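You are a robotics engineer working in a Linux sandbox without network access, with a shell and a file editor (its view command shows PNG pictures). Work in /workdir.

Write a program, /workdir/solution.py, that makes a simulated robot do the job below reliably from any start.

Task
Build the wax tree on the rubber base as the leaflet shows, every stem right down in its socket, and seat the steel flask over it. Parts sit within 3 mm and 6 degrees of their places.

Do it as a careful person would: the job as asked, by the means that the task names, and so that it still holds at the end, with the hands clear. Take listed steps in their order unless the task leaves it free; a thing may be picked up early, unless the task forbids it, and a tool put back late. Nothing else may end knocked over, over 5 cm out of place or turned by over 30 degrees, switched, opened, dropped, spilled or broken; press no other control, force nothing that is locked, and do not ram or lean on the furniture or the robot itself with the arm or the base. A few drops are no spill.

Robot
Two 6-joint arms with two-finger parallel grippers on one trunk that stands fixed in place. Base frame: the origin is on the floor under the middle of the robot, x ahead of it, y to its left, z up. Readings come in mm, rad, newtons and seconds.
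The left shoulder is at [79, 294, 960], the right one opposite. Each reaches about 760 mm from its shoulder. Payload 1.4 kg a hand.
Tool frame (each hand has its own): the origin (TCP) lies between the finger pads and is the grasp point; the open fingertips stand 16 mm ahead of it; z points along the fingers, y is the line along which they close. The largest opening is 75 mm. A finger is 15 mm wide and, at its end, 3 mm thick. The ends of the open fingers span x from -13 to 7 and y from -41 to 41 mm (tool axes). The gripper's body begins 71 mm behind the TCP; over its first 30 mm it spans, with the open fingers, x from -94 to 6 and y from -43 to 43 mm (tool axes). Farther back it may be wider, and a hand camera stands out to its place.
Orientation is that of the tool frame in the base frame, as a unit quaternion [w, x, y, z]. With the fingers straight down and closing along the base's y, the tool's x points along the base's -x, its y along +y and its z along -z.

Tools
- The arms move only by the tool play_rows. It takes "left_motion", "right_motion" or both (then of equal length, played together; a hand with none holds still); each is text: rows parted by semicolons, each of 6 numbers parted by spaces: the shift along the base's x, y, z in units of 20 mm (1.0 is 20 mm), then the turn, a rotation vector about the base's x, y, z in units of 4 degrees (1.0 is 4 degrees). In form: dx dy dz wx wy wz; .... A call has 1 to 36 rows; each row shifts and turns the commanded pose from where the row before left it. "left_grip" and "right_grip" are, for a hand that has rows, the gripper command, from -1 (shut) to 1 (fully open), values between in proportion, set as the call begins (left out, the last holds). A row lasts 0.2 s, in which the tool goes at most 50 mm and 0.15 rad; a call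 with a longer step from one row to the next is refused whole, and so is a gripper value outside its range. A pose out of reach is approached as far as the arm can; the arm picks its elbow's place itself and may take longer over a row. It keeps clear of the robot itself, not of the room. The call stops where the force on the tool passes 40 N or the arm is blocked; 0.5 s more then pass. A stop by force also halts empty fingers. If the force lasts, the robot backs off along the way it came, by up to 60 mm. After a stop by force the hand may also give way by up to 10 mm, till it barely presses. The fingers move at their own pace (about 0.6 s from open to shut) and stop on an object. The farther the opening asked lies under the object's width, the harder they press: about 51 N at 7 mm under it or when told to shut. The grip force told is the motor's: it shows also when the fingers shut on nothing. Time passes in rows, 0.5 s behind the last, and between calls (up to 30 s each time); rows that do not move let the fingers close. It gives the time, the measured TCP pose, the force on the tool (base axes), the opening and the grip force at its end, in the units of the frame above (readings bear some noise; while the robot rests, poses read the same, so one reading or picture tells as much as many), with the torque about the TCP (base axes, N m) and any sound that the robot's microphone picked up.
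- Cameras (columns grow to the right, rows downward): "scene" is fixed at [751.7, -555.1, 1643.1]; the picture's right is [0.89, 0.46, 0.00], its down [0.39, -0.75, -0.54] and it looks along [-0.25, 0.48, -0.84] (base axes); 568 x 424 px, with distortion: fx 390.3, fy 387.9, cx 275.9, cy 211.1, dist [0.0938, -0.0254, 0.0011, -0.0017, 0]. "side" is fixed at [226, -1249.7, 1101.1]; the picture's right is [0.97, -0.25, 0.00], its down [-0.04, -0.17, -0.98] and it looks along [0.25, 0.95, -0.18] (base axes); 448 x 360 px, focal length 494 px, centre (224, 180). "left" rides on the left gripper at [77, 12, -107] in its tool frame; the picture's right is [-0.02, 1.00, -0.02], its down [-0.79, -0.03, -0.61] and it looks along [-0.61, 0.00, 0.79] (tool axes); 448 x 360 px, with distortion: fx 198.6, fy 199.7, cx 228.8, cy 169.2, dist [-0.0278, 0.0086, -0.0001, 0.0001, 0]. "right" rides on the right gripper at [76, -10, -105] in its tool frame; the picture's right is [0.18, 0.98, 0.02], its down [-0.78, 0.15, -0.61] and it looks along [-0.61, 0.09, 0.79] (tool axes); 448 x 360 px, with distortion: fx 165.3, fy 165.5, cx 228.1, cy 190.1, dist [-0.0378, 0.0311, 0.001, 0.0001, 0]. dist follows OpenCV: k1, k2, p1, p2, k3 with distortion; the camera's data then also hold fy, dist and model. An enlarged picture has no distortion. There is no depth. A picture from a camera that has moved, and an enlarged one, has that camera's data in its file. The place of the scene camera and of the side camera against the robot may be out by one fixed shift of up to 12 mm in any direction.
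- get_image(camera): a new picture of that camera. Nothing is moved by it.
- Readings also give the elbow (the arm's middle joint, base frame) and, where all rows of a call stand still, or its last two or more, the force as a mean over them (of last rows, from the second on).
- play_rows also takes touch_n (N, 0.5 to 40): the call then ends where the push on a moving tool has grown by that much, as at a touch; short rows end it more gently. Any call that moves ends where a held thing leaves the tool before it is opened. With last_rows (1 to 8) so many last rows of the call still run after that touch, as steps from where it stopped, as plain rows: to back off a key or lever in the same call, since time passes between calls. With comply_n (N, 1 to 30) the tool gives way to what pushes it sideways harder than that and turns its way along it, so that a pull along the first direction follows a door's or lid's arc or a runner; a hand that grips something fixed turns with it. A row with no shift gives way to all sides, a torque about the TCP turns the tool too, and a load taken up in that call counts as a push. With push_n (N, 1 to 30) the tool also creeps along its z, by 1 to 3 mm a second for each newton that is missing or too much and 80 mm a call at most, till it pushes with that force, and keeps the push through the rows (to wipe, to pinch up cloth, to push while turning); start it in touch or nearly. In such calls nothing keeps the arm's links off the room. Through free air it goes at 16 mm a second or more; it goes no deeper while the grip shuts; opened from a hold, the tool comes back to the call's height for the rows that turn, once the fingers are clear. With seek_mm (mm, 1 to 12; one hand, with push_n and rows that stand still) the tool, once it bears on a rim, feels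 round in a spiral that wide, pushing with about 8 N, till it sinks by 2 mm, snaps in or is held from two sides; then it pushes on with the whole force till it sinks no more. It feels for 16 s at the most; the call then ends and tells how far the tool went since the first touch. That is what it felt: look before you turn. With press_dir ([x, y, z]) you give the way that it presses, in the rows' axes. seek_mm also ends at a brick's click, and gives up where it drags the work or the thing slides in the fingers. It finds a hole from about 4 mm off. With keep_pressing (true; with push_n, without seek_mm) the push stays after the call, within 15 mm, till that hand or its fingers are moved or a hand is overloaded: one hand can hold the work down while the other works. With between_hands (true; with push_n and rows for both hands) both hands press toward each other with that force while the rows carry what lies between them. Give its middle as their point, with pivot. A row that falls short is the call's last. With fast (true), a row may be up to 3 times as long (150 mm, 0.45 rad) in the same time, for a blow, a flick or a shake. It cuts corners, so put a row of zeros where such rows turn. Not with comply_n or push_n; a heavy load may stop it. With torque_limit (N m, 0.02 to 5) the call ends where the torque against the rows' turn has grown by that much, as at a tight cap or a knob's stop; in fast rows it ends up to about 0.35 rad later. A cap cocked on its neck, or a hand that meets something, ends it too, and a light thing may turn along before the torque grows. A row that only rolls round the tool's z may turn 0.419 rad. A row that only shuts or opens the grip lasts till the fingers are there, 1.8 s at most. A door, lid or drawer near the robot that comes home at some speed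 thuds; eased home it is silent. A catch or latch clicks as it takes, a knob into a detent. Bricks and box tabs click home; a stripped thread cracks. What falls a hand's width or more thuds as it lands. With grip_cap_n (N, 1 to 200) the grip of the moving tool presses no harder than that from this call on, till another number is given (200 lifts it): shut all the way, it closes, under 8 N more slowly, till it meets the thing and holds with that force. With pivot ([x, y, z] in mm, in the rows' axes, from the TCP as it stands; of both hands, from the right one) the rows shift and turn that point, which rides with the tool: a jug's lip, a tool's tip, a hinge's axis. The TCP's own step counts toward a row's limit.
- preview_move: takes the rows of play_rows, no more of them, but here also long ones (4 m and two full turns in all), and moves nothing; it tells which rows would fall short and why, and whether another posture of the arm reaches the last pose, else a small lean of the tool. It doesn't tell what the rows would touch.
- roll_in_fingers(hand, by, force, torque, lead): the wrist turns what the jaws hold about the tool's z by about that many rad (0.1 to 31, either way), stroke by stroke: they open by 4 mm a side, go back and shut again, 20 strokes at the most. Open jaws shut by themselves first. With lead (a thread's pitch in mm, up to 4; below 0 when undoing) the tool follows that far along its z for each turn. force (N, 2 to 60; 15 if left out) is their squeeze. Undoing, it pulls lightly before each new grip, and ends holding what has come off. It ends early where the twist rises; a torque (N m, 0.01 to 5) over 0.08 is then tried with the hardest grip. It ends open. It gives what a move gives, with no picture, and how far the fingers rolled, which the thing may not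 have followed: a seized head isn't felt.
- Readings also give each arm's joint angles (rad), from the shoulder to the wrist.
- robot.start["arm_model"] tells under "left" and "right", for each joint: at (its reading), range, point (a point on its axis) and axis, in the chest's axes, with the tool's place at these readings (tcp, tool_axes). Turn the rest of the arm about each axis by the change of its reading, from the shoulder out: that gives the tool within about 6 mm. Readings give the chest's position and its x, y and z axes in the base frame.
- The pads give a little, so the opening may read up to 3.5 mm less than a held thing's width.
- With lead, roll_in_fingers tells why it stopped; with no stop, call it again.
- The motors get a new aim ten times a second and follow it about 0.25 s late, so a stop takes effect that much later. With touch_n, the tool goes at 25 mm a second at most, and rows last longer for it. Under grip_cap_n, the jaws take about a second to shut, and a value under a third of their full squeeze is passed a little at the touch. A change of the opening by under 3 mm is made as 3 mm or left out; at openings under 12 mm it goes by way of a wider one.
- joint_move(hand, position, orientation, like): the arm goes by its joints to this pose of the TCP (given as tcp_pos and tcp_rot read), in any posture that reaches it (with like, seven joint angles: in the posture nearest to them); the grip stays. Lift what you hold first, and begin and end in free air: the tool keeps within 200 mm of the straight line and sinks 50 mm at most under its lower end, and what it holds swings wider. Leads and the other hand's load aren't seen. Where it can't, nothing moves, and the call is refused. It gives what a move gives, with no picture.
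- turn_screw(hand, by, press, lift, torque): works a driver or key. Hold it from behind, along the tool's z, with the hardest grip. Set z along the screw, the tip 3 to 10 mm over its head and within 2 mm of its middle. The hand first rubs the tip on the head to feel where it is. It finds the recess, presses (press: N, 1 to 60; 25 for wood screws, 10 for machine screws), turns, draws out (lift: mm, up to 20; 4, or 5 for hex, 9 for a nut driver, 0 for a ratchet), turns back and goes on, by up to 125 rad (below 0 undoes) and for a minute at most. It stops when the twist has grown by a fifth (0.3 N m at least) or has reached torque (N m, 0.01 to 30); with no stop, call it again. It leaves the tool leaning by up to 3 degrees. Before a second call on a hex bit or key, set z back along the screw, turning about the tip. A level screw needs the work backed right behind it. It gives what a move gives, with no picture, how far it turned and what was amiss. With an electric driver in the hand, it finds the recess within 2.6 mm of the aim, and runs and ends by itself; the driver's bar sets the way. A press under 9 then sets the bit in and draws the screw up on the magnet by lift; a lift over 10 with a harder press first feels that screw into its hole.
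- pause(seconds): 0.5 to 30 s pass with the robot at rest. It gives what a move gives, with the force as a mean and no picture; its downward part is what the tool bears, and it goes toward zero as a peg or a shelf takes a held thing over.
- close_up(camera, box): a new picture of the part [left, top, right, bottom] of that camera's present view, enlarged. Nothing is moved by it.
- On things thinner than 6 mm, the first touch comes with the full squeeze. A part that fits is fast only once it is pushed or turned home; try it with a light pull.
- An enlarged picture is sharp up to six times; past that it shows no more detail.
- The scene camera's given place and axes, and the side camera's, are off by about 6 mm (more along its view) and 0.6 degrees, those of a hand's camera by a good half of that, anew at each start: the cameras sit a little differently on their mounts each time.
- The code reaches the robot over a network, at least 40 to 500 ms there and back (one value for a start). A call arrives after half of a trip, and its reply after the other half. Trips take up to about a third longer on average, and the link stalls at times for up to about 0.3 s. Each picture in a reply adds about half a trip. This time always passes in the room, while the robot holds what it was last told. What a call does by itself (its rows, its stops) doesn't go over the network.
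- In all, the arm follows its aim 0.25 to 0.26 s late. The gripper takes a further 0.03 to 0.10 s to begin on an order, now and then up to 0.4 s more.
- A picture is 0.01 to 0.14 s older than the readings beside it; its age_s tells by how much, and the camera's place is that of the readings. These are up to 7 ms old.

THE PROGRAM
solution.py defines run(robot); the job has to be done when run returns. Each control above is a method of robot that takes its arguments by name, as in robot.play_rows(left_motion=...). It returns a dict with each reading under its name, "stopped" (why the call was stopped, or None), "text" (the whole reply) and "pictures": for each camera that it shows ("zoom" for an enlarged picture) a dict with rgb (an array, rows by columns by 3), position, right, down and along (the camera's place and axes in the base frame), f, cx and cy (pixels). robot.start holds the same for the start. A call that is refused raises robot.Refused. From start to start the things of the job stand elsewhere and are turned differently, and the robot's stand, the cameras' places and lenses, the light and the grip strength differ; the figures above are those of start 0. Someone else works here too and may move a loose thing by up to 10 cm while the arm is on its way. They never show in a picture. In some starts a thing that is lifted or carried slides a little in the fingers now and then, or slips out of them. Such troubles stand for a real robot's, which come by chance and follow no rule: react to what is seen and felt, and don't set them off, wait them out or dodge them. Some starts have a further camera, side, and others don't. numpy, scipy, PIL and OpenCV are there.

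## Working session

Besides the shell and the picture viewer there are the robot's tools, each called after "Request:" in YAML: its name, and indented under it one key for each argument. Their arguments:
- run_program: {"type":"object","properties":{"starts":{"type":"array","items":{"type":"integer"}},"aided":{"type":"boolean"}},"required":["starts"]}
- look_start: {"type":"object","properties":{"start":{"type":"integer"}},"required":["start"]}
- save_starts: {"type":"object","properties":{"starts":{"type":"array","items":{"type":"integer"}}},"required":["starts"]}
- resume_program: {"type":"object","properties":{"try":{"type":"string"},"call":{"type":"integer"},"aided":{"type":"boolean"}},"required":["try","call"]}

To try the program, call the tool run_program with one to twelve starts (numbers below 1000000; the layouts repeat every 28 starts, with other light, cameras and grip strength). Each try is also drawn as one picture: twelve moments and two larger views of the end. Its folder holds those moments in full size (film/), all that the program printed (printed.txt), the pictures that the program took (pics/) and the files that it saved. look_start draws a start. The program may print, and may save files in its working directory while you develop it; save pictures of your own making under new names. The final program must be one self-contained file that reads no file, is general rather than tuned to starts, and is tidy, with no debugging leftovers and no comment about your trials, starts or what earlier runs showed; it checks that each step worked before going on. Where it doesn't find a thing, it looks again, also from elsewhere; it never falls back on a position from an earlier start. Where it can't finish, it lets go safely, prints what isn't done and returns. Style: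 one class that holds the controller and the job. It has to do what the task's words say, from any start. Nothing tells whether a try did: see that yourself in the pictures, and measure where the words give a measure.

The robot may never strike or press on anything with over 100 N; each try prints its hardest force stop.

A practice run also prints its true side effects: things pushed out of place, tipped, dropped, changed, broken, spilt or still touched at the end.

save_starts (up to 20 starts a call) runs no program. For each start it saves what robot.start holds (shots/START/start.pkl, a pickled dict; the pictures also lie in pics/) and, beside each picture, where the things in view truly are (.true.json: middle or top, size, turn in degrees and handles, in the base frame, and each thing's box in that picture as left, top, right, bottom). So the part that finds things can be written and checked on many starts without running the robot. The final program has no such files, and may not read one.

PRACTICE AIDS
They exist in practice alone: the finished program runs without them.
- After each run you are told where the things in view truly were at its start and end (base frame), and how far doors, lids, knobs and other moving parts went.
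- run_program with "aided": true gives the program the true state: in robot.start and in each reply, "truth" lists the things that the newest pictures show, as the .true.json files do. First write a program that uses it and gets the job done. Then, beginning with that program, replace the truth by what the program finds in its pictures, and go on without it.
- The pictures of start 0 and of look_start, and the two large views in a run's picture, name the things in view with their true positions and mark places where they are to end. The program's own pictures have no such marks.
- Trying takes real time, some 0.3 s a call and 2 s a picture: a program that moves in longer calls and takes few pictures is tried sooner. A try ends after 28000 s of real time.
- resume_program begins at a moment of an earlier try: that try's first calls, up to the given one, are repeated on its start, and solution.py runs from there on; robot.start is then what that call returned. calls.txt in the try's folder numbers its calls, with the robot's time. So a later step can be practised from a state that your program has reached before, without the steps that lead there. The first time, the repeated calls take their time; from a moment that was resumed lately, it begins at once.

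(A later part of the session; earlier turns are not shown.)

View /workdir/v/a.png

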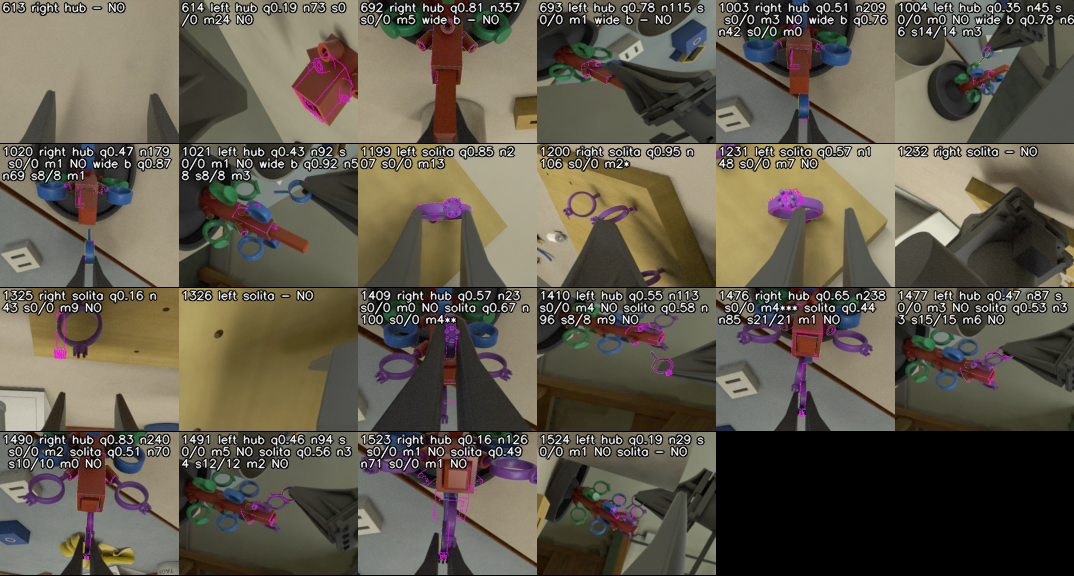

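```bash
cd /workdir && ls && wc -l src/*.py && cat mk.sh tr.sh lg.sh
```

```text
__pycache__
data
dev
lg.sh
mk.sh
pics
rs.sh
runs
shots
solution.py
src
src_030
src_035
start0
tr.sh
v
   152 src/a_geom.py
   172 src/b_kinds.py
   263 src/c_vision.py
   278 src/d_arm.py
   166 src/e_belief.py
   311 src/f_look.py
   144 src/g_move.py
   274 src/h_hand.py
   158 src/i_plan.py
   250 src/j_job.py
  2168 total
#!/bin/sh
cat src/[a-y]_*.py dev/debug.py dev/$1.py > solution.py && python3 -m py_compile solution.py
#!/bin/sh
for d in runs/$1_start*; do echo "== ${d#runs/}"; grep -v "^    " $d/log.txt | grep "TROUBLE\|MISTAKE\|INSPECT\|ASIDE\|DRAW\|Error\|missing \['\|unsure \['" | sed 's/  */ /g; s/TROUBLE //; s/the //g' | cut -c1-${2:-90} | tr '\n' ';'; echo; done
#!/bin/sh
# lg.sh RUN [from to] : log without measurement lines (or with, in a call range)
d=$(ls -d runs/*$1 | tail -1)
if [ -z "$2" ]; then grep -v '^    ' $d/log.txt; else awk -v a=$2 -v b=$3 'match($0,/\[[0-9]+\]/){n=substr($0,RSTART+1,RLENGTH-2)+0} n>=a&&n<=b' $d/log.txt; fi | sed 's/  */ /g; s/\[ /[/g; s/\.\([] ]\)/\1/g' | cut -c1-170
```

```bash
cd /workdir && cat src/a_geom.py src/b_kinds.py
```

```text
import contextlib
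import copy
import functools
import itertools
import types

import cv2
import numpy as np
from scipy.linalg import block_diag
from scipy.optimize import linear_sum_assignment
from scipy.spatial import ConvexHull, KDTree
from scipy.spatial.transform import Rotation

DEG = np.pi / 180
X, Y, Z = np.eye(3)
Record = type("Record", (types.SimpleNamespace,), {"__eq__": object.__eq__, "__hash__": object.__hash__})


# ---------------------------------------------------------------- rigid motions

def unit(v):
    return v / np.maximum(np.linalg.norm(v, axis=-1, keepdims=True), 1e-12)


def skew(v):
    return np.array([[0, -v[2], v[1]], [v[2], 0, -v[0]], [-v[1], v[0], 0]])


def pose(R=np.eye(3), p=(0, 0, 0)):
    T = np.eye(4)
    T[:3, :3], T[:3, 3] = R, p
    return T


def shift(p):
    return pose(p=p)


def turn(w):
    """The pose that turns by a rotation vector."""
    return pose(cv2.Rodrigues(np.array(w, float))[0])


def rotvec(T):
    return Rotation.from_matrix(T[..., :3, :3]).as_rotvec()


def inverse(T):
    return np.linalg.inv(T)


def apply(T, points):
    """Points moved by one pose, or by each of several poses."""
    return np.asarray(points) @ np.swapaxes(T[..., :3, :3], -1, -2) + (T[:3, 3] if T.ndim == 2 else T[:, None, :3, 3])


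def nudge(T, twist):
    """T moved by a small shift and turn that are given in its own axes."""
    return T @ shift(twist[:3]) @ turn(twist[3:])


def difference(A, B):
    """The nudge that takes A to B."""
    T = inverse(A) @ B
    return np.r_[T[:3, 3], rotvec(T)]


def adjoint(T):
    R = T[:3, :3]
    return np.block([[R, skew(T[:3, 3]) @ R], [np.zeros((3, 3)), R]])


def between(A, B, share):
    """The pose that lies this share of the straight way from A to B."""
    R = turn(share * rotvec(B @ inverse(A)))[:3, :3] @ A[:3, :3]
    return pose(R, A[:3, 3] + share * (B[:3, 3] - A[:3, 3]))


def gap(A, B):
    """Distance (mm) and angle (rad) between two poses."""
    return np.linalg.norm(A[:3, 3] - B[:3, 3]), np.linalg.norm(rotvec(A @ inverse(B)))


def spread(mm, degrees, T=np.eye(4)):
    """Covariance of a pose T from its standard deviations along and about the axes that T is given in."""
    root = np.kron(np.eye(2), T[:3, :3].T) * np.r_[np.ones(3) * mm, np.ones(3) * degrees * DEG]
    return root @ root.T


# ---------------------------------------------------------------- shapes

def loft(loops, hollow=False):
    """Closed surface through loops of points: capped, or joined end to end if hollow."""
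    loops = np.asarray(loops, float)
    k, n = loops.shape[:2]
    faces = []
    for a, i in itertools.product(range(k if hollow else k - 1), range(n)):
        b, j = (a + 1) % k, (i + 1) % n
        faces += [(a * n + i, a * n + j, b * n + j), (a * n + i, b * n + j, b * n + i)]
    if not hollow:
        last = (k - 1) * n
        for i in range(1, n - 1):
            faces += [(0, i + 1, i), (last, last + i, last + i + 1)]
    points, faces = loops.reshape(-1, 3), np.array(faces)
    return points, faces if np.linalg.det(points[faces]).sum() > 0 else faces[:, ::-1]


def lathe(profile, sides, T=np.eye(4), hollow=False, oval=1.0):
    """A (radius, height) profile turned about z. With 4 sides the radius is half a square's width."""
    angle = (np.arange(sides) + 0.5) * 2 * np.pi / sides
    circle = np.c_[np.cos(angle), oval * np.sin(angle), 0 * angle] / np.cos(np.pi / sides) ** (1 if sides == 4 else 0.5)
    return loft([apply(T, r * circle + z * Z) for r, z in profile], hollow)


def cuboid(low, high):
    corners = [(low[0], low[1]), (high[0], low[1]), (high[0], high[1]), (low[0], high[1])]
    return loft([[(x, y, z) for x, y in corners] for z in (low[2], high[2])])


def mesh(*solids):
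    """Joins solids and lists each edge with its two faces."""
    starts = np.cumsum([0] + [len(points) for points, _ in solids])
    points = np.vstack([points for points, _ in solids])
    faces = np.vstack([faces + start for (_, faces), start in zip(solids, starts)])
    corners = points[faces]
    normals = unit(np.cross(corners[:, 1] - corners[:, 0], corners[:, 2] - corners[:, 0]))
    owner = {(f[i], f[(i + 1) % 3]): k for k, f in enumerate(faces.tolist()) for i in range(3)}
    edges = np.array([(a, b, k, owner[b, a]) for (a, b), k in owner.items() if a < b])
    bend = np.sum(normals[edges[:, 2]] * normals[edges[:, 3]], axis=1)
    edges, bend = edges[bend < 0.99999], bend[bend < 0.99999]
    middle = (points.min(0) + points.max(0)) / 2
    return Record(points=points, faces=faces, normals=normals, edges=edges, sharp=bend < np.cos(38 * DEG),
                  middle=middle, radius=np.linalg.norm(points - middle, axis=1).max())


@functools.lru_cache
def studs(shape, spacing):
    """Points spread evenly over a shape's surface."""
    points = [shape.points]
    for corners in shape.points[shape.faces]:
        n = int(np.ptp(corners, axis=0).max() / spacing * 1.5) + 1
        points.append(np.array([(i, j, n - i - j) for i in range(n + 1) for j in range(n + 1 - i)]) @ corners / n)
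    points = np.vstack(points)
    points = points[np.argsort(-np.linalg.norm(points - shape.middle, axis=1))]
    tree, keep = KDTree(points), np.ones(len(points), bool)
    for i, point in enumerate(points):
        if keep[i]:
            keep[tree.query_ball_point(point, 0.8 * spacing)] = False
            keep[i] = True
    return points[keep]


# ---------------------------------------------------------------- the parts (mm)

SOCKETS = [turn(k * 90 * DEG * Z) @ shift([15.11, 0, 13.64]) @ turn(35 * DEG * Y) for k in range(4)]
SOCKET_DEPTH = 7.5
HUB_HEIGHT = 34.0
BASE_HEIGHT = 22.0
SPRUE_LENGTH = 121.0
SPRUE_DEPTH = 16.0
RACK_HEIGHT = 17.0
DISH_HEIGHT = 6.2
FINGER = np.array([(-71, -94, 26), (-66, -94.7, 26), (-52, -58.3, 25.5), (-25, -34.8, 13.7), (-10.2, -22.7, 7.7),
                   (14, -4.5, 3.2), (16, -2, 2.7)])  # at each z: the least x and the thickness


def pinches(places, width, spots, cost=0.0, rough=False, opening=19.0, press=0.0, step=10.0):
    """Grips that close along the y of each place, coming from all round it with the fingers wider by opening.

    spots lists where on the pads (x, z) the place may lie, and at what cost. A rough grip
    is good for fetching a thing but not for fitting it; it is aimed lower by press, to touch the bench.
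    """
    return [Record(T=place @ turn(angle * DEG * Y) @ shift([-x, 0, -z]), width=width, opening=opening, cost=cost + extra, rough=rough, press=press)
            for place in places for angle in np.arange(0, 360, step) for x, z, extra in spots]


def wall(radius, height, angles=(0,)):
    """Places on a round wall, facing in and out."""
    return [turn(angle * DEG * Z) @ shift([0, radius, height]) @ turn(flip * Z) for angle in angles for flip in (0, np.pi)]


def rest(T=np.eye(4), holder=0.0, wobble=0.3, rise=0.3):
    """A way to lie on the bench, or to stand in a holder of some height, give or take some degrees and mm."""
    return Record(T=T, holder=holder, wobble=wobble, doubt=spread((15, 15, rise), (wobble, wobble, 12), T))


def falls(shape, twins):
    """The ways in which a part may come to lie when it is dropped, on the bench or on something low."""
    corners, downs = shape.points[shape.faces], []
    points = shape.points - np.average(corners.sum(1) / 4, axis=0, weights=np.linalg.det(corners))
    for down in sorted(ConvexHull(points).equations[:, :3], key=lambda down: (points @ down).max()):
        tipped = unit(down + 0.35 * unit(np.cross(down, shape.normals[::3] + 0.01)))
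        if (points @ tipped.T).max(0).min() > (points @ down).max() - 0.02 and all((twins[:, :3, :3] @ other @ down).max() < 0.95 for other in downs):
            downs.append(down)
            yield rest(pose(Rotation.align_vectors([-Z], [down])[0].as_matrix(), (7 + (shape.points @ down).max()) * Z), wobble=8, rise=8)


def table(grips):
    return Record(**{key: np.array([vars(grip)[key] for grip in grips]) for key in vars(grips[0])})


def define(name, colour, solids, grips, rests, spacing, folds, squeeze, catch, length=0.0, play=None, rolls=()):
    """A kind of part, with the ways to grip it and the ways in which it may lie on the bench.

    folds is its symmetry about z and squeeze the grip (N) that suits it. Its tip lies by length under
    its origin, and finds its way into a seat from as far off as catch. There it can still move by play.
    """
    shape, twins = mesh(*solids), np.array([turn(2 * np.pi * k / folds * Z) for k in range(folds)])
    kind = Record(name=name, colour=colour, shape=shape, studs=studs(shape, spacing), twins=twins, rests=rests, falls=[*falls(shape, twins), *rolls],
                  squeeze=squeeze, catch=catch, play=play, tip=-length * Z, stem=6.5 - length if length else -np.inf, grips=table(grips))
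    for way in kind.rests + kind.falls:
        way.yaws = np.arange(0, 360 / (folds if abs(way.T[2, 2]) > 0.95 else 1), 15) * DEG
        hidden = np.array([-np.inf, -np.inf, way.holder - way.T[2, 3] if way.holder else -np.inf])
        way.seen = Record(colour=colour, stem=kind.stem, shape=mesh(*[(np.maximum(points, hidden + 0.01 * points * Z), faces) for points, faces in solids]))
    return kind


def on_pad(points):
    """How far inside the edge of the pads some points of the tool's frame lie."""
    x, _, z = np.transpose(points)
    return np.min([7 - x, 0.8 * (x - np.interp(z, *FINGER.T[:2])), 16 - z, z + 10], axis=0)


def define_ring(name, colour, radius, width, rounding, head=(), head_width=0.0):
    """A ring pattern: its middle is the origin, its stem points down z, and y goes through its hole."""
    length = radius + 13
    corners = [(radius - rounding, 1), (8.65 + rounding, 1), (8.65 + rounding, -1), (radius - rounding, -1)]
    profile = [(r + rounding * np.cos(angle), side * (width / 2 - rounding) + rounding * np.sin(angle))
               for k, (r, side) in enumerate(corners) for angle in (k + np.arange(4) / 3) * 90 * DEG]
    solids = [lathe(profile, 32, turn(90 * DEG * X), hollow=True), *head,
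              lathe([(1.17, -length), (1.47, 0.3 - length), (1.47, 1 - radius)], 12)]
    grips = pinches([pose()], width, [(5, 14, 0), (10, 11, 0.2), (2.5, 13, 0.1), (0, 15, 0.3), (4, 18, 0.8), (-4, 18, 1.2), (3, 21, 1.8)])
    if head:  # a head that is caught by the pads' edge is shot out like a pip
        depths = [on_pad(apply(inverse(grip.T), head[0][0])) for grip in grips]
        grips = ([grip for grip, depth in zip(grips, depths) if depth.max() < -2]
                 + [Record(**vars(grip) | {"width": head_width}) for grip, depth in zip(grips, depths) if depth.mean() > 3.3])
    grips += pinches([turn(angle * DEG * Y) @ shift((radius - 2.2) * X) @ turn(side * 90 * DEG * Z) for angle in range(-30, 46, 15) for side in (1, -1)],
                     radius - 7, [(-1, 14, 0.3), (2, 13.8, 0), (5, 14.5, 0.3), (7.8, 13.6, 2)], rough=True, opening=10.5)
    grips += pinches([shift((4.5 - length) * Z) @ turn(angle * DEG * Y) @ turn(90 * DEG * Z) for angle in (-12, 0, 12)],
                     3, [(-1, 14.5, 0), (2.5, 14.5, 0), (6, 14.8, 0)], rough=True, opening=12, press=1.5)
    lean = max(head_width - width, 0) / 4 / radius
    rests = [rest(shift((width / 2 + radius * lean) * Z) @ turn((90 * DEG - lean) * X), wobble=1.5),
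             rest(shift((length + 7) * Z), RACK_HEIGHT, 2, 1.5)]
    if head:
        rests.append(rest(shift(head[-1][0][:, 2].max() * Z) @ turn(np.pi * X)))
    rolls = [rest(shift((radius + 7) * Z) @ turn(angle * DEG * Y), wobble=10, rise=8) for angle in range(65, 181, 23)]
    return define(name, colour, solids, grips, rests, spacing=3, folds=2, squeeze=20, catch=1.0, length=length, rolls=rolls)


SIGNET = define_ring("signet ring", "green", 11.45, 6.1, 0.9, head_width=10.8, head=[
    lathe([(6.45, 10.27), (6.95, 10.77), (6.95, 12.95), (6.45, 13.45)], 20, oval=0.777)])
BAND = define_ring("wide band", "blue", 10.93, 7.9, 0.7)
SOLITAIRE = define_ring("solitaire", "purple", 10.35, 3.95, 0.6, head_width=6.7, head=[
    lathe([(2.95, 10.3), (3.35, 10.7), (3.35, 11.9)], 12),
    *[lathe([(0.65, 11.4), (0.65, 14.6)], 6, turn(k * 60 * DEG * Z) @ shift(2.6 * X)) for k in range(6)]])
HUB = define("hub", "red",
             [lathe([(8.05, 0), (8.05, HUB_HEIGHT), (6.0, HUB_HEIGHT), (5.15, 33.15), (5.15, 0)], 4, hollow=True),
              *[lathe([(3.57, -11), (3.57, 0), (2.45, 0), (1.6, -0.85), (1.6, -8)], 16, T) for T in SOCKETS]],
             pinches([shift(28 * Z)], 16.1, [(1, 9, 0), (1, 14, 1.5)])
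             + pinches([shift(30.5 * Z) @ turn(a * DEG * Z) for a in range(0, 90, 15)], 22, [(2, 14, 0)], 3, rough=True, step=1.5), [rest()],
             spacing=3.5, folds=4, squeeze=8, catch=1.3, play=spread(0.15, (0.5, 0.5, 1.5)))
SPRUE = define("sprue", "red", [lathe([(4.15, 0), (4.95, 0.8), (4.95, SPRUE_LENGTH - 1.45), (3.5, SPRUE_LENGTH)], 4)],
               [grip for z, cost in ((70, 0), (90, 0.3), (110, 0.8))
                for grip in pinches([shift(z * Z)], 9.9, [(-2, 3, 0), (1, 12, 1.5)], cost)],
               [rest(shift(4.95 * Z) @ turn(90 * DEG * X) @ shift(-60 * Z)), rest(shift(8 * Z), 28, 1, 1.5)],
               spacing=5, folds=4, squeeze=20, catch=0.9, play=spread((0.2, 0.2, 0.4), 1.2))
BASE = define("base", "black",
              [lathe([(56, 0.8), (56, 20), (53, 20), (50.5, 17.3), (50.5, DISH_HEIGHT), (22, DISH_HEIGHT), (13, BASE_HEIGHT)], 64),
               lathe([(5.05, BASE_HEIGHT - 1), (5.05, BASE_HEIGHT + 0.02)], 4)],
              pinches(wall(53.2, 16.5, range(0, 90, 15)), 5.5, [(1, 9, 0)]), [rest()],
              spacing=7, folds=4, squeeze=200, catch=5)
FLASK = define("flask", "steel", [lathe([(50, 0), (50, 150), (48, 150), (48, 0)], 64, hollow=True)],
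               pinches(wall(49, 140), 2, [(-1, 5, 0)]) + pinches(wall(47.7, 142), 4, [(2, 2, 5)]) + pinches(wall(47, 148), 6, [(1.5, -2, 12)], step=4), [rest()],
               spacing=10, folds=24, squeeze=200, catch=2)
TIERS = (SIGNET, BAND, SOLITAIRE)
PARTS = (BASE, FLASK, SPRUE) + 3 * (HUB,) + 4 * TIERS


def make_seat(kind, parent, T, depth, clear=0.0):
    """A part's place on another. It goes in by depth, and is clear of the tree when lifted by clear."""
    return Record(kind=kind, parent=parent, T=T, depth=depth, clear=max(clear, depth))


@functools.cache
def sprue_seat(base):
    return make_seat(SPRUE, base, shift((BASE_HEIGHT - SPRUE_DEPTH) * Z), SPRUE_DEPTH)


@functools.cache
def hub_seat(sprue, tier):
    height = SPRUE_DEPTH + tier * HUB_HEIGHT
    return make_seat(HUB, sprue, shift(height * Z), SPRUE_LENGTH - height)


@functools.cache
def ring_seats(hub, kind):
    return [make_seat(kind, hub, T @ shift(-kind.tip - SOCKET_DEPTH * Z), SOCKET_DEPTH) for T in SOCKETS]


@functools.cache
def flask_seat(base):
    return make_seat(FLASK, base, shift(DISH_HEIGHT * Z), 14, 132)


def cheapest(kind, grips, costs):
    """The best of a kind's grips in a table of costs by twin and grip."""
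    twin, k = np.unravel_index(costs.argmin(), costs.shape)
    return Record(**{key: column[k] for key, column in vars(grips).items()} | {"T": kind.twins[twin] @ grips.T[k]})


@functools.lru_cache
def fingers(width, margin=0):
    """The two fingers at an opening, in the tool's frame, with a margin round the pads."""
    hollows = (4.8, 4.8, 2.5, 1.3, 0, 0, 0)
    return mesh(*[loft([[(x, side * (width / 2 + y), z) for x, y in ((7 + margin, inner), (7 + margin, outer), (least, outer), (least, inner))]
                        for (z, least, outer), inner in zip(FINGER + margin * np.array([1, -0.7, 0.3]), hollows)]) for side in (1, -1)])


@functools.lru_cache
def holder(height):
    """The wood round a part that stands in a holder."""
    return mesh(cuboid((-21, -21, 0), (21, 21, height)))
```

```bash
cd /workdir && cat src/c_vision.py
```

```text
# ---------------------------------------------------------------- finding a shape's pose in a picture

GLARE = 0.25  # pixels by which a bright background eats into an outline


def lens_of(picture):
    return Record(f=picture["f"], centre=np.array([picture["cx"], picture["cy"]]) - 0.5,
                  size=np.array(picture["rgb"].shape[1::-1]))


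def view_of(picture, camera, scale=1):
    view = lens_of(picture)
    view.f, view.centre, view.size = scale * view.f, scale * (view.centre + 0.5) - 0.5, scale * view.size
    view.image = cv2.GaussianBlur(cv2.resize(picture["rgb"], tuple(view.size)).astype(np.float32), (0, 0), 0.7)
    view.camera, view.tints, view.fields = camera, {}, {}
    view.rgb = cv2.resize(picture["rgb"], tuple(view.size))  # DEV
    return view


def tint(view, colour):
    """How much each pixel looks like a wax colour: above 0 where it does."""
    if colour not in view.tints:
        r, g, b = np.moveaxis(np.log(view.image + 12), 2, 0)
        view.tints[colour] = {"red": lambda: np.minimum(r - g - 0.3, r - g - 0.8 * np.abs(g - b - 0.03) - 0.24),
                              "green": lambda: np.minimum(g - r - 0.3, 2 * (g - b)),
                              "blue": lambda: np.minimum(np.minimum(b - g - 0.12, b - r - 0.35), 2 * (g - r)),
                              "purple": lambda: np.minimum(b - g - 0.15, 2 * (r - g))}[colour]()
    return view.tints[colour]


def pixels(view, points):
    """Where points, given in the camera's frame, show in the picture."""
    return view.f * points[..., :2] / np.maximum(points[..., 2:], 1.0) + view.centre


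def in_view(view, points, border=0.0):
    uv = pixels(view, points) / view.size
    return (points[..., 2] > 30) & ((uv > border) & (uv < 1 - border)).all(-1)


def shows_colour(view, colour, points):
    column, row = np.clip(np.rint(pixels(view, points)), 0, view.size - 1).astype(int).T
    return tint(view, colour)[row, column] > -0.05


def rays(view, uv):
    xy = (np.atleast_2d(uv) - view.centre) / view.f
    return np.c_[xy, np.ones(len(xy))]


def first_hits(triangles, directions):
    """For each ray from the origin, one over how far along it the first triangle is met; 0 for none."""
    planes = np.cross(np.roll(triangles, -1, 1), np.roll(triangles, -2, 1))
    volume = np.sum(planes[:, 0] * triangles[:, 0], axis=1)
    facing = volume < -1e-6
    a, b, c = np.moveaxis(planes[facing] / volume[facing, None, None], 1, 0).astype(np.float32) @ directions.T.astype(np.float32)
    return np.where((a >= 0) & (b >= 0) & (c >= 0), a + b + c, 0).max(0, initial=0)


def nearness(triangles, directions):
    """For each ray of a camera the inverse depth of the first triangle that it meets, 0 for none."""
    ahead = triangles[..., 2].min(1) > 1
    flat = triangles[..., :2] / np.maximum(triangles[..., 2:], 1)
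    beside = ((flat.min(1) > directions[:, :2].max(0)) | (flat.max(1) < directions[:, :2].min(0))).any(1)
    return first_hits(triangles[~(ahead & beside)], directions)


def visible_share(points, eyes, scenery):
    """For each of many eyes, the share of some points that the scenery does not hide."""
    triangles = np.vstack([apply(item.T, item.shape.points)[item.shape.faces] for item in scenery])
    return np.mean([first_hits(triangles - point, eyes - point) < 1 for point in points], axis=0)


def nearest_few(points, focus):
    return points[np.argsort(np.linalg.norm(points - focus, axis=1))[np.arange(9) ** 2]]


def occluders(scenery, eye, middle, radius, colour=None):
    """Triangles, in the frame of a camera at eye, of what shows near a ball; and whether they have this colour."""
    back = inverse(eye)
    centres = apply(back, [middle] + [item.middle for item in scenery])
    cones = np.arcsin(np.minimum(np.array([radius] + [item.radius for item in scenery]) / np.linalg.norm(centres, axis=1), 1))
    near = np.arccos(np.clip(unit(centres) @ unit(centres[0]), -1, 1)) < cones + cones[0]
    return [(apply(back @ item.T, item.shape.points)[item.shape.faces], item.colour == colour)
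            for item in itertools.compress(scenery, near[1:])]


def prop(shape, T, colour="", owner=None):
    """An item of scenery: something that may hide a thing."""
    return Record(shape=shape, T=T, colour=colour, owner=owner, middle=apply(T, shape.middle),
                  radius=shape.radius * np.linalg.norm(T[:3, 0]))


def contour(view, shape, T, others=(), creases=True, step=3.0):
    """Points along the visible edges of a shape at pose T in the camera's frame.

    others lists (triangles, has the same colour) of what else is in view. Points of the outline,
    where the colour ends, are told from those on inner edges; their normals point outwards.
    A face that is seen at a glancing angle mirrors the room, so its colour can't be counted on.
    """
    points = apply(T, shape.points)
    facing = -np.sum((shape.normals @ T[:3, :3].T) * unit(points[shape.faces[:, 0]]), axis=1)
    left, right = facing[shape.edges[:, 2:]].T > 0
    mirrors = (facing > 0) & (facing < 0.4)
    glancing = mirrors[shape.edges[:, 2:]].any(1) & shape.sharp
    chosen = ((left != right) | (left & shape.sharp & (creases | glancing))) & (points[shape.edges[:, :2], 2].min(1) > 20)
    ends = np.where(left[chosen, None], shape.edges[chosen, :2], shape.edges[chosen, 1::-1])
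    along = np.diff(pixels(view, points[ends]), axis=1)[:, 0]
    length = np.linalg.norm(along, axis=1)
    total = np.cumsum(length)
    marks = np.arange(step / 2, length.sum() - 1e-6, max(min(step, length.sum() / 120), 1.2, length.sum() / 900))
    index = np.searchsorted(total, marks)
    share = ((total[index] - marks) / length[index])[:, None]
    ends, glancing = ends[index], glancing[chosen][index]
    local = share * shape.points[ends[:, 0]] + (1 - share) * shape.points[ends[:, 1]]
    normal = unit(along[index][:, ::-1] * [-1, 1])
    seen = apply(T, local)
    uv = pixels(view, seen)
    keep = ((uv > 3) & (uv < view.size - 4)).all(1)
    outline = np.zeros(len(uv), bool)
    if keep.any():
        probes = rays(view, np.vstack([uv[keep] + k * normal[keep] for k in (0.3, 2.5, -2.5)]))
        limit = 1 / (seen[keep, 2] - 0.6)
        own = nearness(points[shape.faces], probes[:2 * keep.sum()]).reshape(2, -1)
        visible, free = own[0] < limit, own[1] == 0
        for triangles, alike in others:
            near = nearness(triangles, probes).reshape(3, -1)
            visible &= near.max(0) < limit
            free &= (near[1] == 0) | (not alike)
        outline[keep] = free
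        glancing[keep] |= free & (nearness(points[shape.faces[mirrors & (facing < 0.3)]], probes[2 * keep.sum():]) > 0)
        keep[keep] = visible & (free | creases | glancing[keep])
    return Record(local=local[keep], uv=uv[keep], normal=normal[keep], outline=outline[keep], glancing=glancing[keep],
                  ends=ends[keep], share=share[keep],  # DEV
                  )


def image_motion(view, T, local):
    """How the pixels of a shape's points move with a nudge of its pose: (points, 2, 6)."""
    seen = apply(T, local)
    lens = np.zeros((len(seen), 2, 3))
    lens[:, 0, 0] = lens[:, 1, 1] = 1
    lens[:, :, 2] = -seen[:, :2] / seen[:, 2:]
    sliding = (lens * (view.f / seen[:, 2, None, None])) @ T[:3, :3]
    return np.concatenate([sliding, np.cross(local[:, None], sliding)], axis=2)


def find_edges(view, colour, edge, reach):
    """For each contour point: how far along its normal the picture has that edge, and whether it has one."""
    steps = np.arange(-reach - 3, reach + 3.1, 0.5)
    grid = (edge.uv[:, None] + steps[:, None] * edge.normal[:, None]).astype(np.float32)

    def sample(image):
        return cv2.remap(image, grid, None, cv2.INTER_CUBIC, borderMode=cv2.BORDER_REPLICATE)

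    colours = sample(view.image)
    change = (colours[:, 7:-3] - colours[:, 3:-7]) / (colours[:, 5:-5].mean(2, keepdims=True) + 25)
    strength = np.linalg.norm(change, axis=2)
    worth = np.minimum(strength / 0.25, 1) * (strength > 0.05)
    if colour == "black":
        worth[edge.outline] *= (change[edge.outline].sum(2) > 0.2) * np.minimum(colours[edge.outline, 10:].mean(2) / 140, 1) ** 2
    elif colour != "steel":
        wax = sample(tint(view, colour))
        inside, outside = wax[:, :-10], wax[:, 10:]
        ends_here = (inside - outside > 0.06) & (outside < 0.05) & (inside + 0.6 * np.maximum(inside - outside - 0.1, 0) > -0.3)
        may_end = (outside < 0.05) & (np.maximum.accumulate(inside, axis=1) > outside + 0.03)
        worth[edge.outline] *= np.where(edge.glancing[:, None], may_end, ends_here * np.minimum(inside - outside, 0.4))[edge.outline]
    before, here, after = strength[:, :-2], strength[:, 1:-1], strength[:, 2:]
    steps = steps[6:-6]
    worth = worth[:, 1:-1] * ((here >= before) & (here > after)) * np.exp(-0.5 * (steps / reach) ** 2)
    pick = np.arange(len(worth)), worth.argmax(1)
    curve = np.minimum(before[pick] - 2 * here[pick] + after[pick], -1e-6)
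    return steps[pick[1]] + np.clip(0.25 * (before[pick] - after[pick]) / curve, -0.3, 0.3), worth[pick] > 0


def fit_pose(view, kind, guess, doubt, others=(), twist=np.zeros(6), first_reach=9):
    """Pulls a shape's edges onto those of the picture, starting from a guess with covariance doubt.

    The fit's proof is 1 if a ring's stem shows where it should, and -1 if only the rest of the ring does.
    """
    state = np.r_[twist, 0.0]  # the last entry is how much the lens fattens the outline
    prior = np.zeros((7, 7))
    prior[:6, :6], prior[6, 6] = doubt, 0.25 ** 2
    for reach in [reach for reach in (20, 14, 9, 5, 3, 2, 1.5) if reach <= first_reach]:
        T = nudge(guess, state[:6])
        edge = contour(view, kind.shape, T, [(triangles * T[2, 3] / guess[2, 3], alike) for triangles, alike in others], reach <= 3 or kind.colour == "steel")
        if len(edge.uv) < 15:
            return None
        offset, found = find_edges(view, kind.colour, edge, reach)
        target = edge.uv + (offset + GLARE * edge.outline)[:, None] * edge.normal
        for width in (1.0, 0.6, 0.35, 0.3):
            T = nudge(guess, state[:6])
            slope = np.c_[np.einsum("ni,nij->nj", edge.normal, image_motion(view, T, edge.local)), edge.outline]
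            miss = np.sum((target - pixels(view, apply(T, edge.local))) * edge.normal, 1) - state[6] * edge.outline
            weight = found / (1 + (miss / (width * reach)) ** 2) ** 2 / max(1.0, reach / 3) ** 2
            weight *= np.where(edge.outline, 1.0, 0.5)
            info = slope.T @ (weight[:, None] * slope)
            state = prior @ np.linalg.solve(np.eye(7) + info @ prior, slope.T @ (weight * miss) + info @ state)
    good = found & (np.abs(miss) < 1.0)
    judged = edge.outline if edge.outline.sum() >= 15 and kind.colour != "steel" else np.ones_like(good)
    tip = judged & (edge.local[:, 2] < kind.stem)  # the stem alone tells how a ring is turned
    stem = found[tip] | shows_colour(view, kind.colour, apply(T, edge.local[tip] * Z)) if tip.any() else found[tip]
    body, stem_share = np.sum(good & judged & ~tip) / max(np.sum(judged & ~tip), 1), (stem.sum() + 3) / (len(stem) + 3)
    quality = min(good[judged].mean(), 0.3 + stem_share)
    proof = int(stem.sum() >= 6 and stem_share > 0.55) - int(len(stem) >= 12 and stem.mean() < 0.2 and body > 0.72)
    return Record(guess=guess, twist=state[:6], T=nudge(guess, state[:6]), support=good.sum(), quality=quality, proof=proof,
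                  score=quality + good.mean() + 0.15 * proof,
                  stem=stem,  # DEV
                  edge=edge, target=target, good=good, weight=weight, miss=miss, slope=slope, bias=state[6],  # DEV
                  info=info[:6, :6] - np.outer(info[6, :6], info[6, :6]) / (info[6, 6] + 1 / prior[6, 6]))


def plain_area(view, rows, columns):
    """Mask of the area without edges in which most of some pixels lie."""
    shade = np.log(cv2.GaussianBlur(view.image, (0, 0), 2) + 15)
    slope = np.linalg.norm([cv2.Sobel(shade, cv2.CV_32F, *way) / 8 for way in ((1, 0), (0, 1))], axis=(0, 3))
    areas = cv2.connectedComponents(cv2.erode((slope < 0.014).astype(np.uint8), np.ones((7, 7))), connectivity=4)[1]
    chosen = 1 + np.bincount(areas[rows, columns], minlength=2)[1:].argmax()
    return cv2.dilate((areas == chosen).astype(np.uint8), np.ones((13, 13)))


def edge_field(view, colour):
    """The direction of the picture's outlines at half size; for steel, as the doubled angle."""
    if colour not in view.fields:
        plain = colour in ("black", "steel")
        image = np.log(view.image.mean(2) + 20) * -4 if plain else np.clip(4 * tint(view, colour), -0.6, 0.6)
        image = cv2.GaussianBlur(cv2.resize(image, None, fx=0.5, fy=0.5, interpolation=cv2.INTER_AREA), (0, 0), 0.7)
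        field = -(cv2.Sobel(image, cv2.CV_32F, 1, 0) + 1j * cv2.Sobel(image, cv2.CV_32F, 0, 1))
        if colour == "steel":
            field = field ** 2 / (np.abs(field) + 1e-6)
        field /= np.abs(field) + 0.7
        view.fields[colour] = cv2.GaussianBlur(np.dstack([field.real, field.imag]).astype(np.float32), (0, 0), 1.0)
    return view.fields[colour]


def slide_outline(view, kind, guess, doubt, others=()):
    """Slides a shape's outline over the picture; gives the best match and the nudge that explains it."""
    edge = contour(view, kind.shape, guess, others, kind.colour == "steel", step=5.0)
    if len(edge.uv) < 10:
        return -1.0, np.zeros(6)
    motion = image_motion(view, guess, edge.local).mean(0)
    wander = motion @ doubt @ motion.T + 4 * np.eye(2)
    reach = int(min(2 * np.sqrt(wander.diagonal().max()), 130)) + 1
    direction = edge.normal @ [1, 1j]
    direction = direction ** 2 if kind.colour == "steel" else direction * edge.outline / max(edge.outline.mean(), 0.1)
    cell = (edge.uv / 2).astype(int)
    low, high = cell.min(0), cell.max(0) + 1
    template = np.zeros((*(high - low)[::-1], 2), np.float32)
    np.add.at(template, tuple((cell - low).T[::-1]), np.c_[direction.real, direction.imag] / len(cell))
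    field = np.pad(edge_field(view, kind.colour), ((reach, reach + 1), (reach, reach + 1), (0, 0)))
    match = cv2.matchTemplate(field[low[1]:high[1] + 2 * reach, low[0]:high[0] + 2 * reach], template, cv2.TM_CCORR)
    moves = 2.0 * np.dstack(np.meshgrid(*[np.arange(-reach, reach + 1)] * 2)).reshape(-1, 2)
    match = match.ravel() - 0.008 * np.sum(moves @ np.linalg.inv(wander) * moves, axis=1)
    return match.max(), doubt @ motion.T @ np.linalg.solve(wander, moves[match.argmax()])


def search_pose(view, kind, guesses, doubt, others=(), tries=3):
    """The best fit of a shape among several guesses at its pose, or None."""
    slid = sorted(((*slide_outline(view, kind, T, doubt, others), T) for T in guesses), key=lambda s: -s[0])
    fits = [fit_pose(view, kind, T, doubt, others, twist) for match, twist, T in slid[:tries] if match > 0.05]
    return max(filter(None, fits), key=lambda fit: fit.score, default=None)
```

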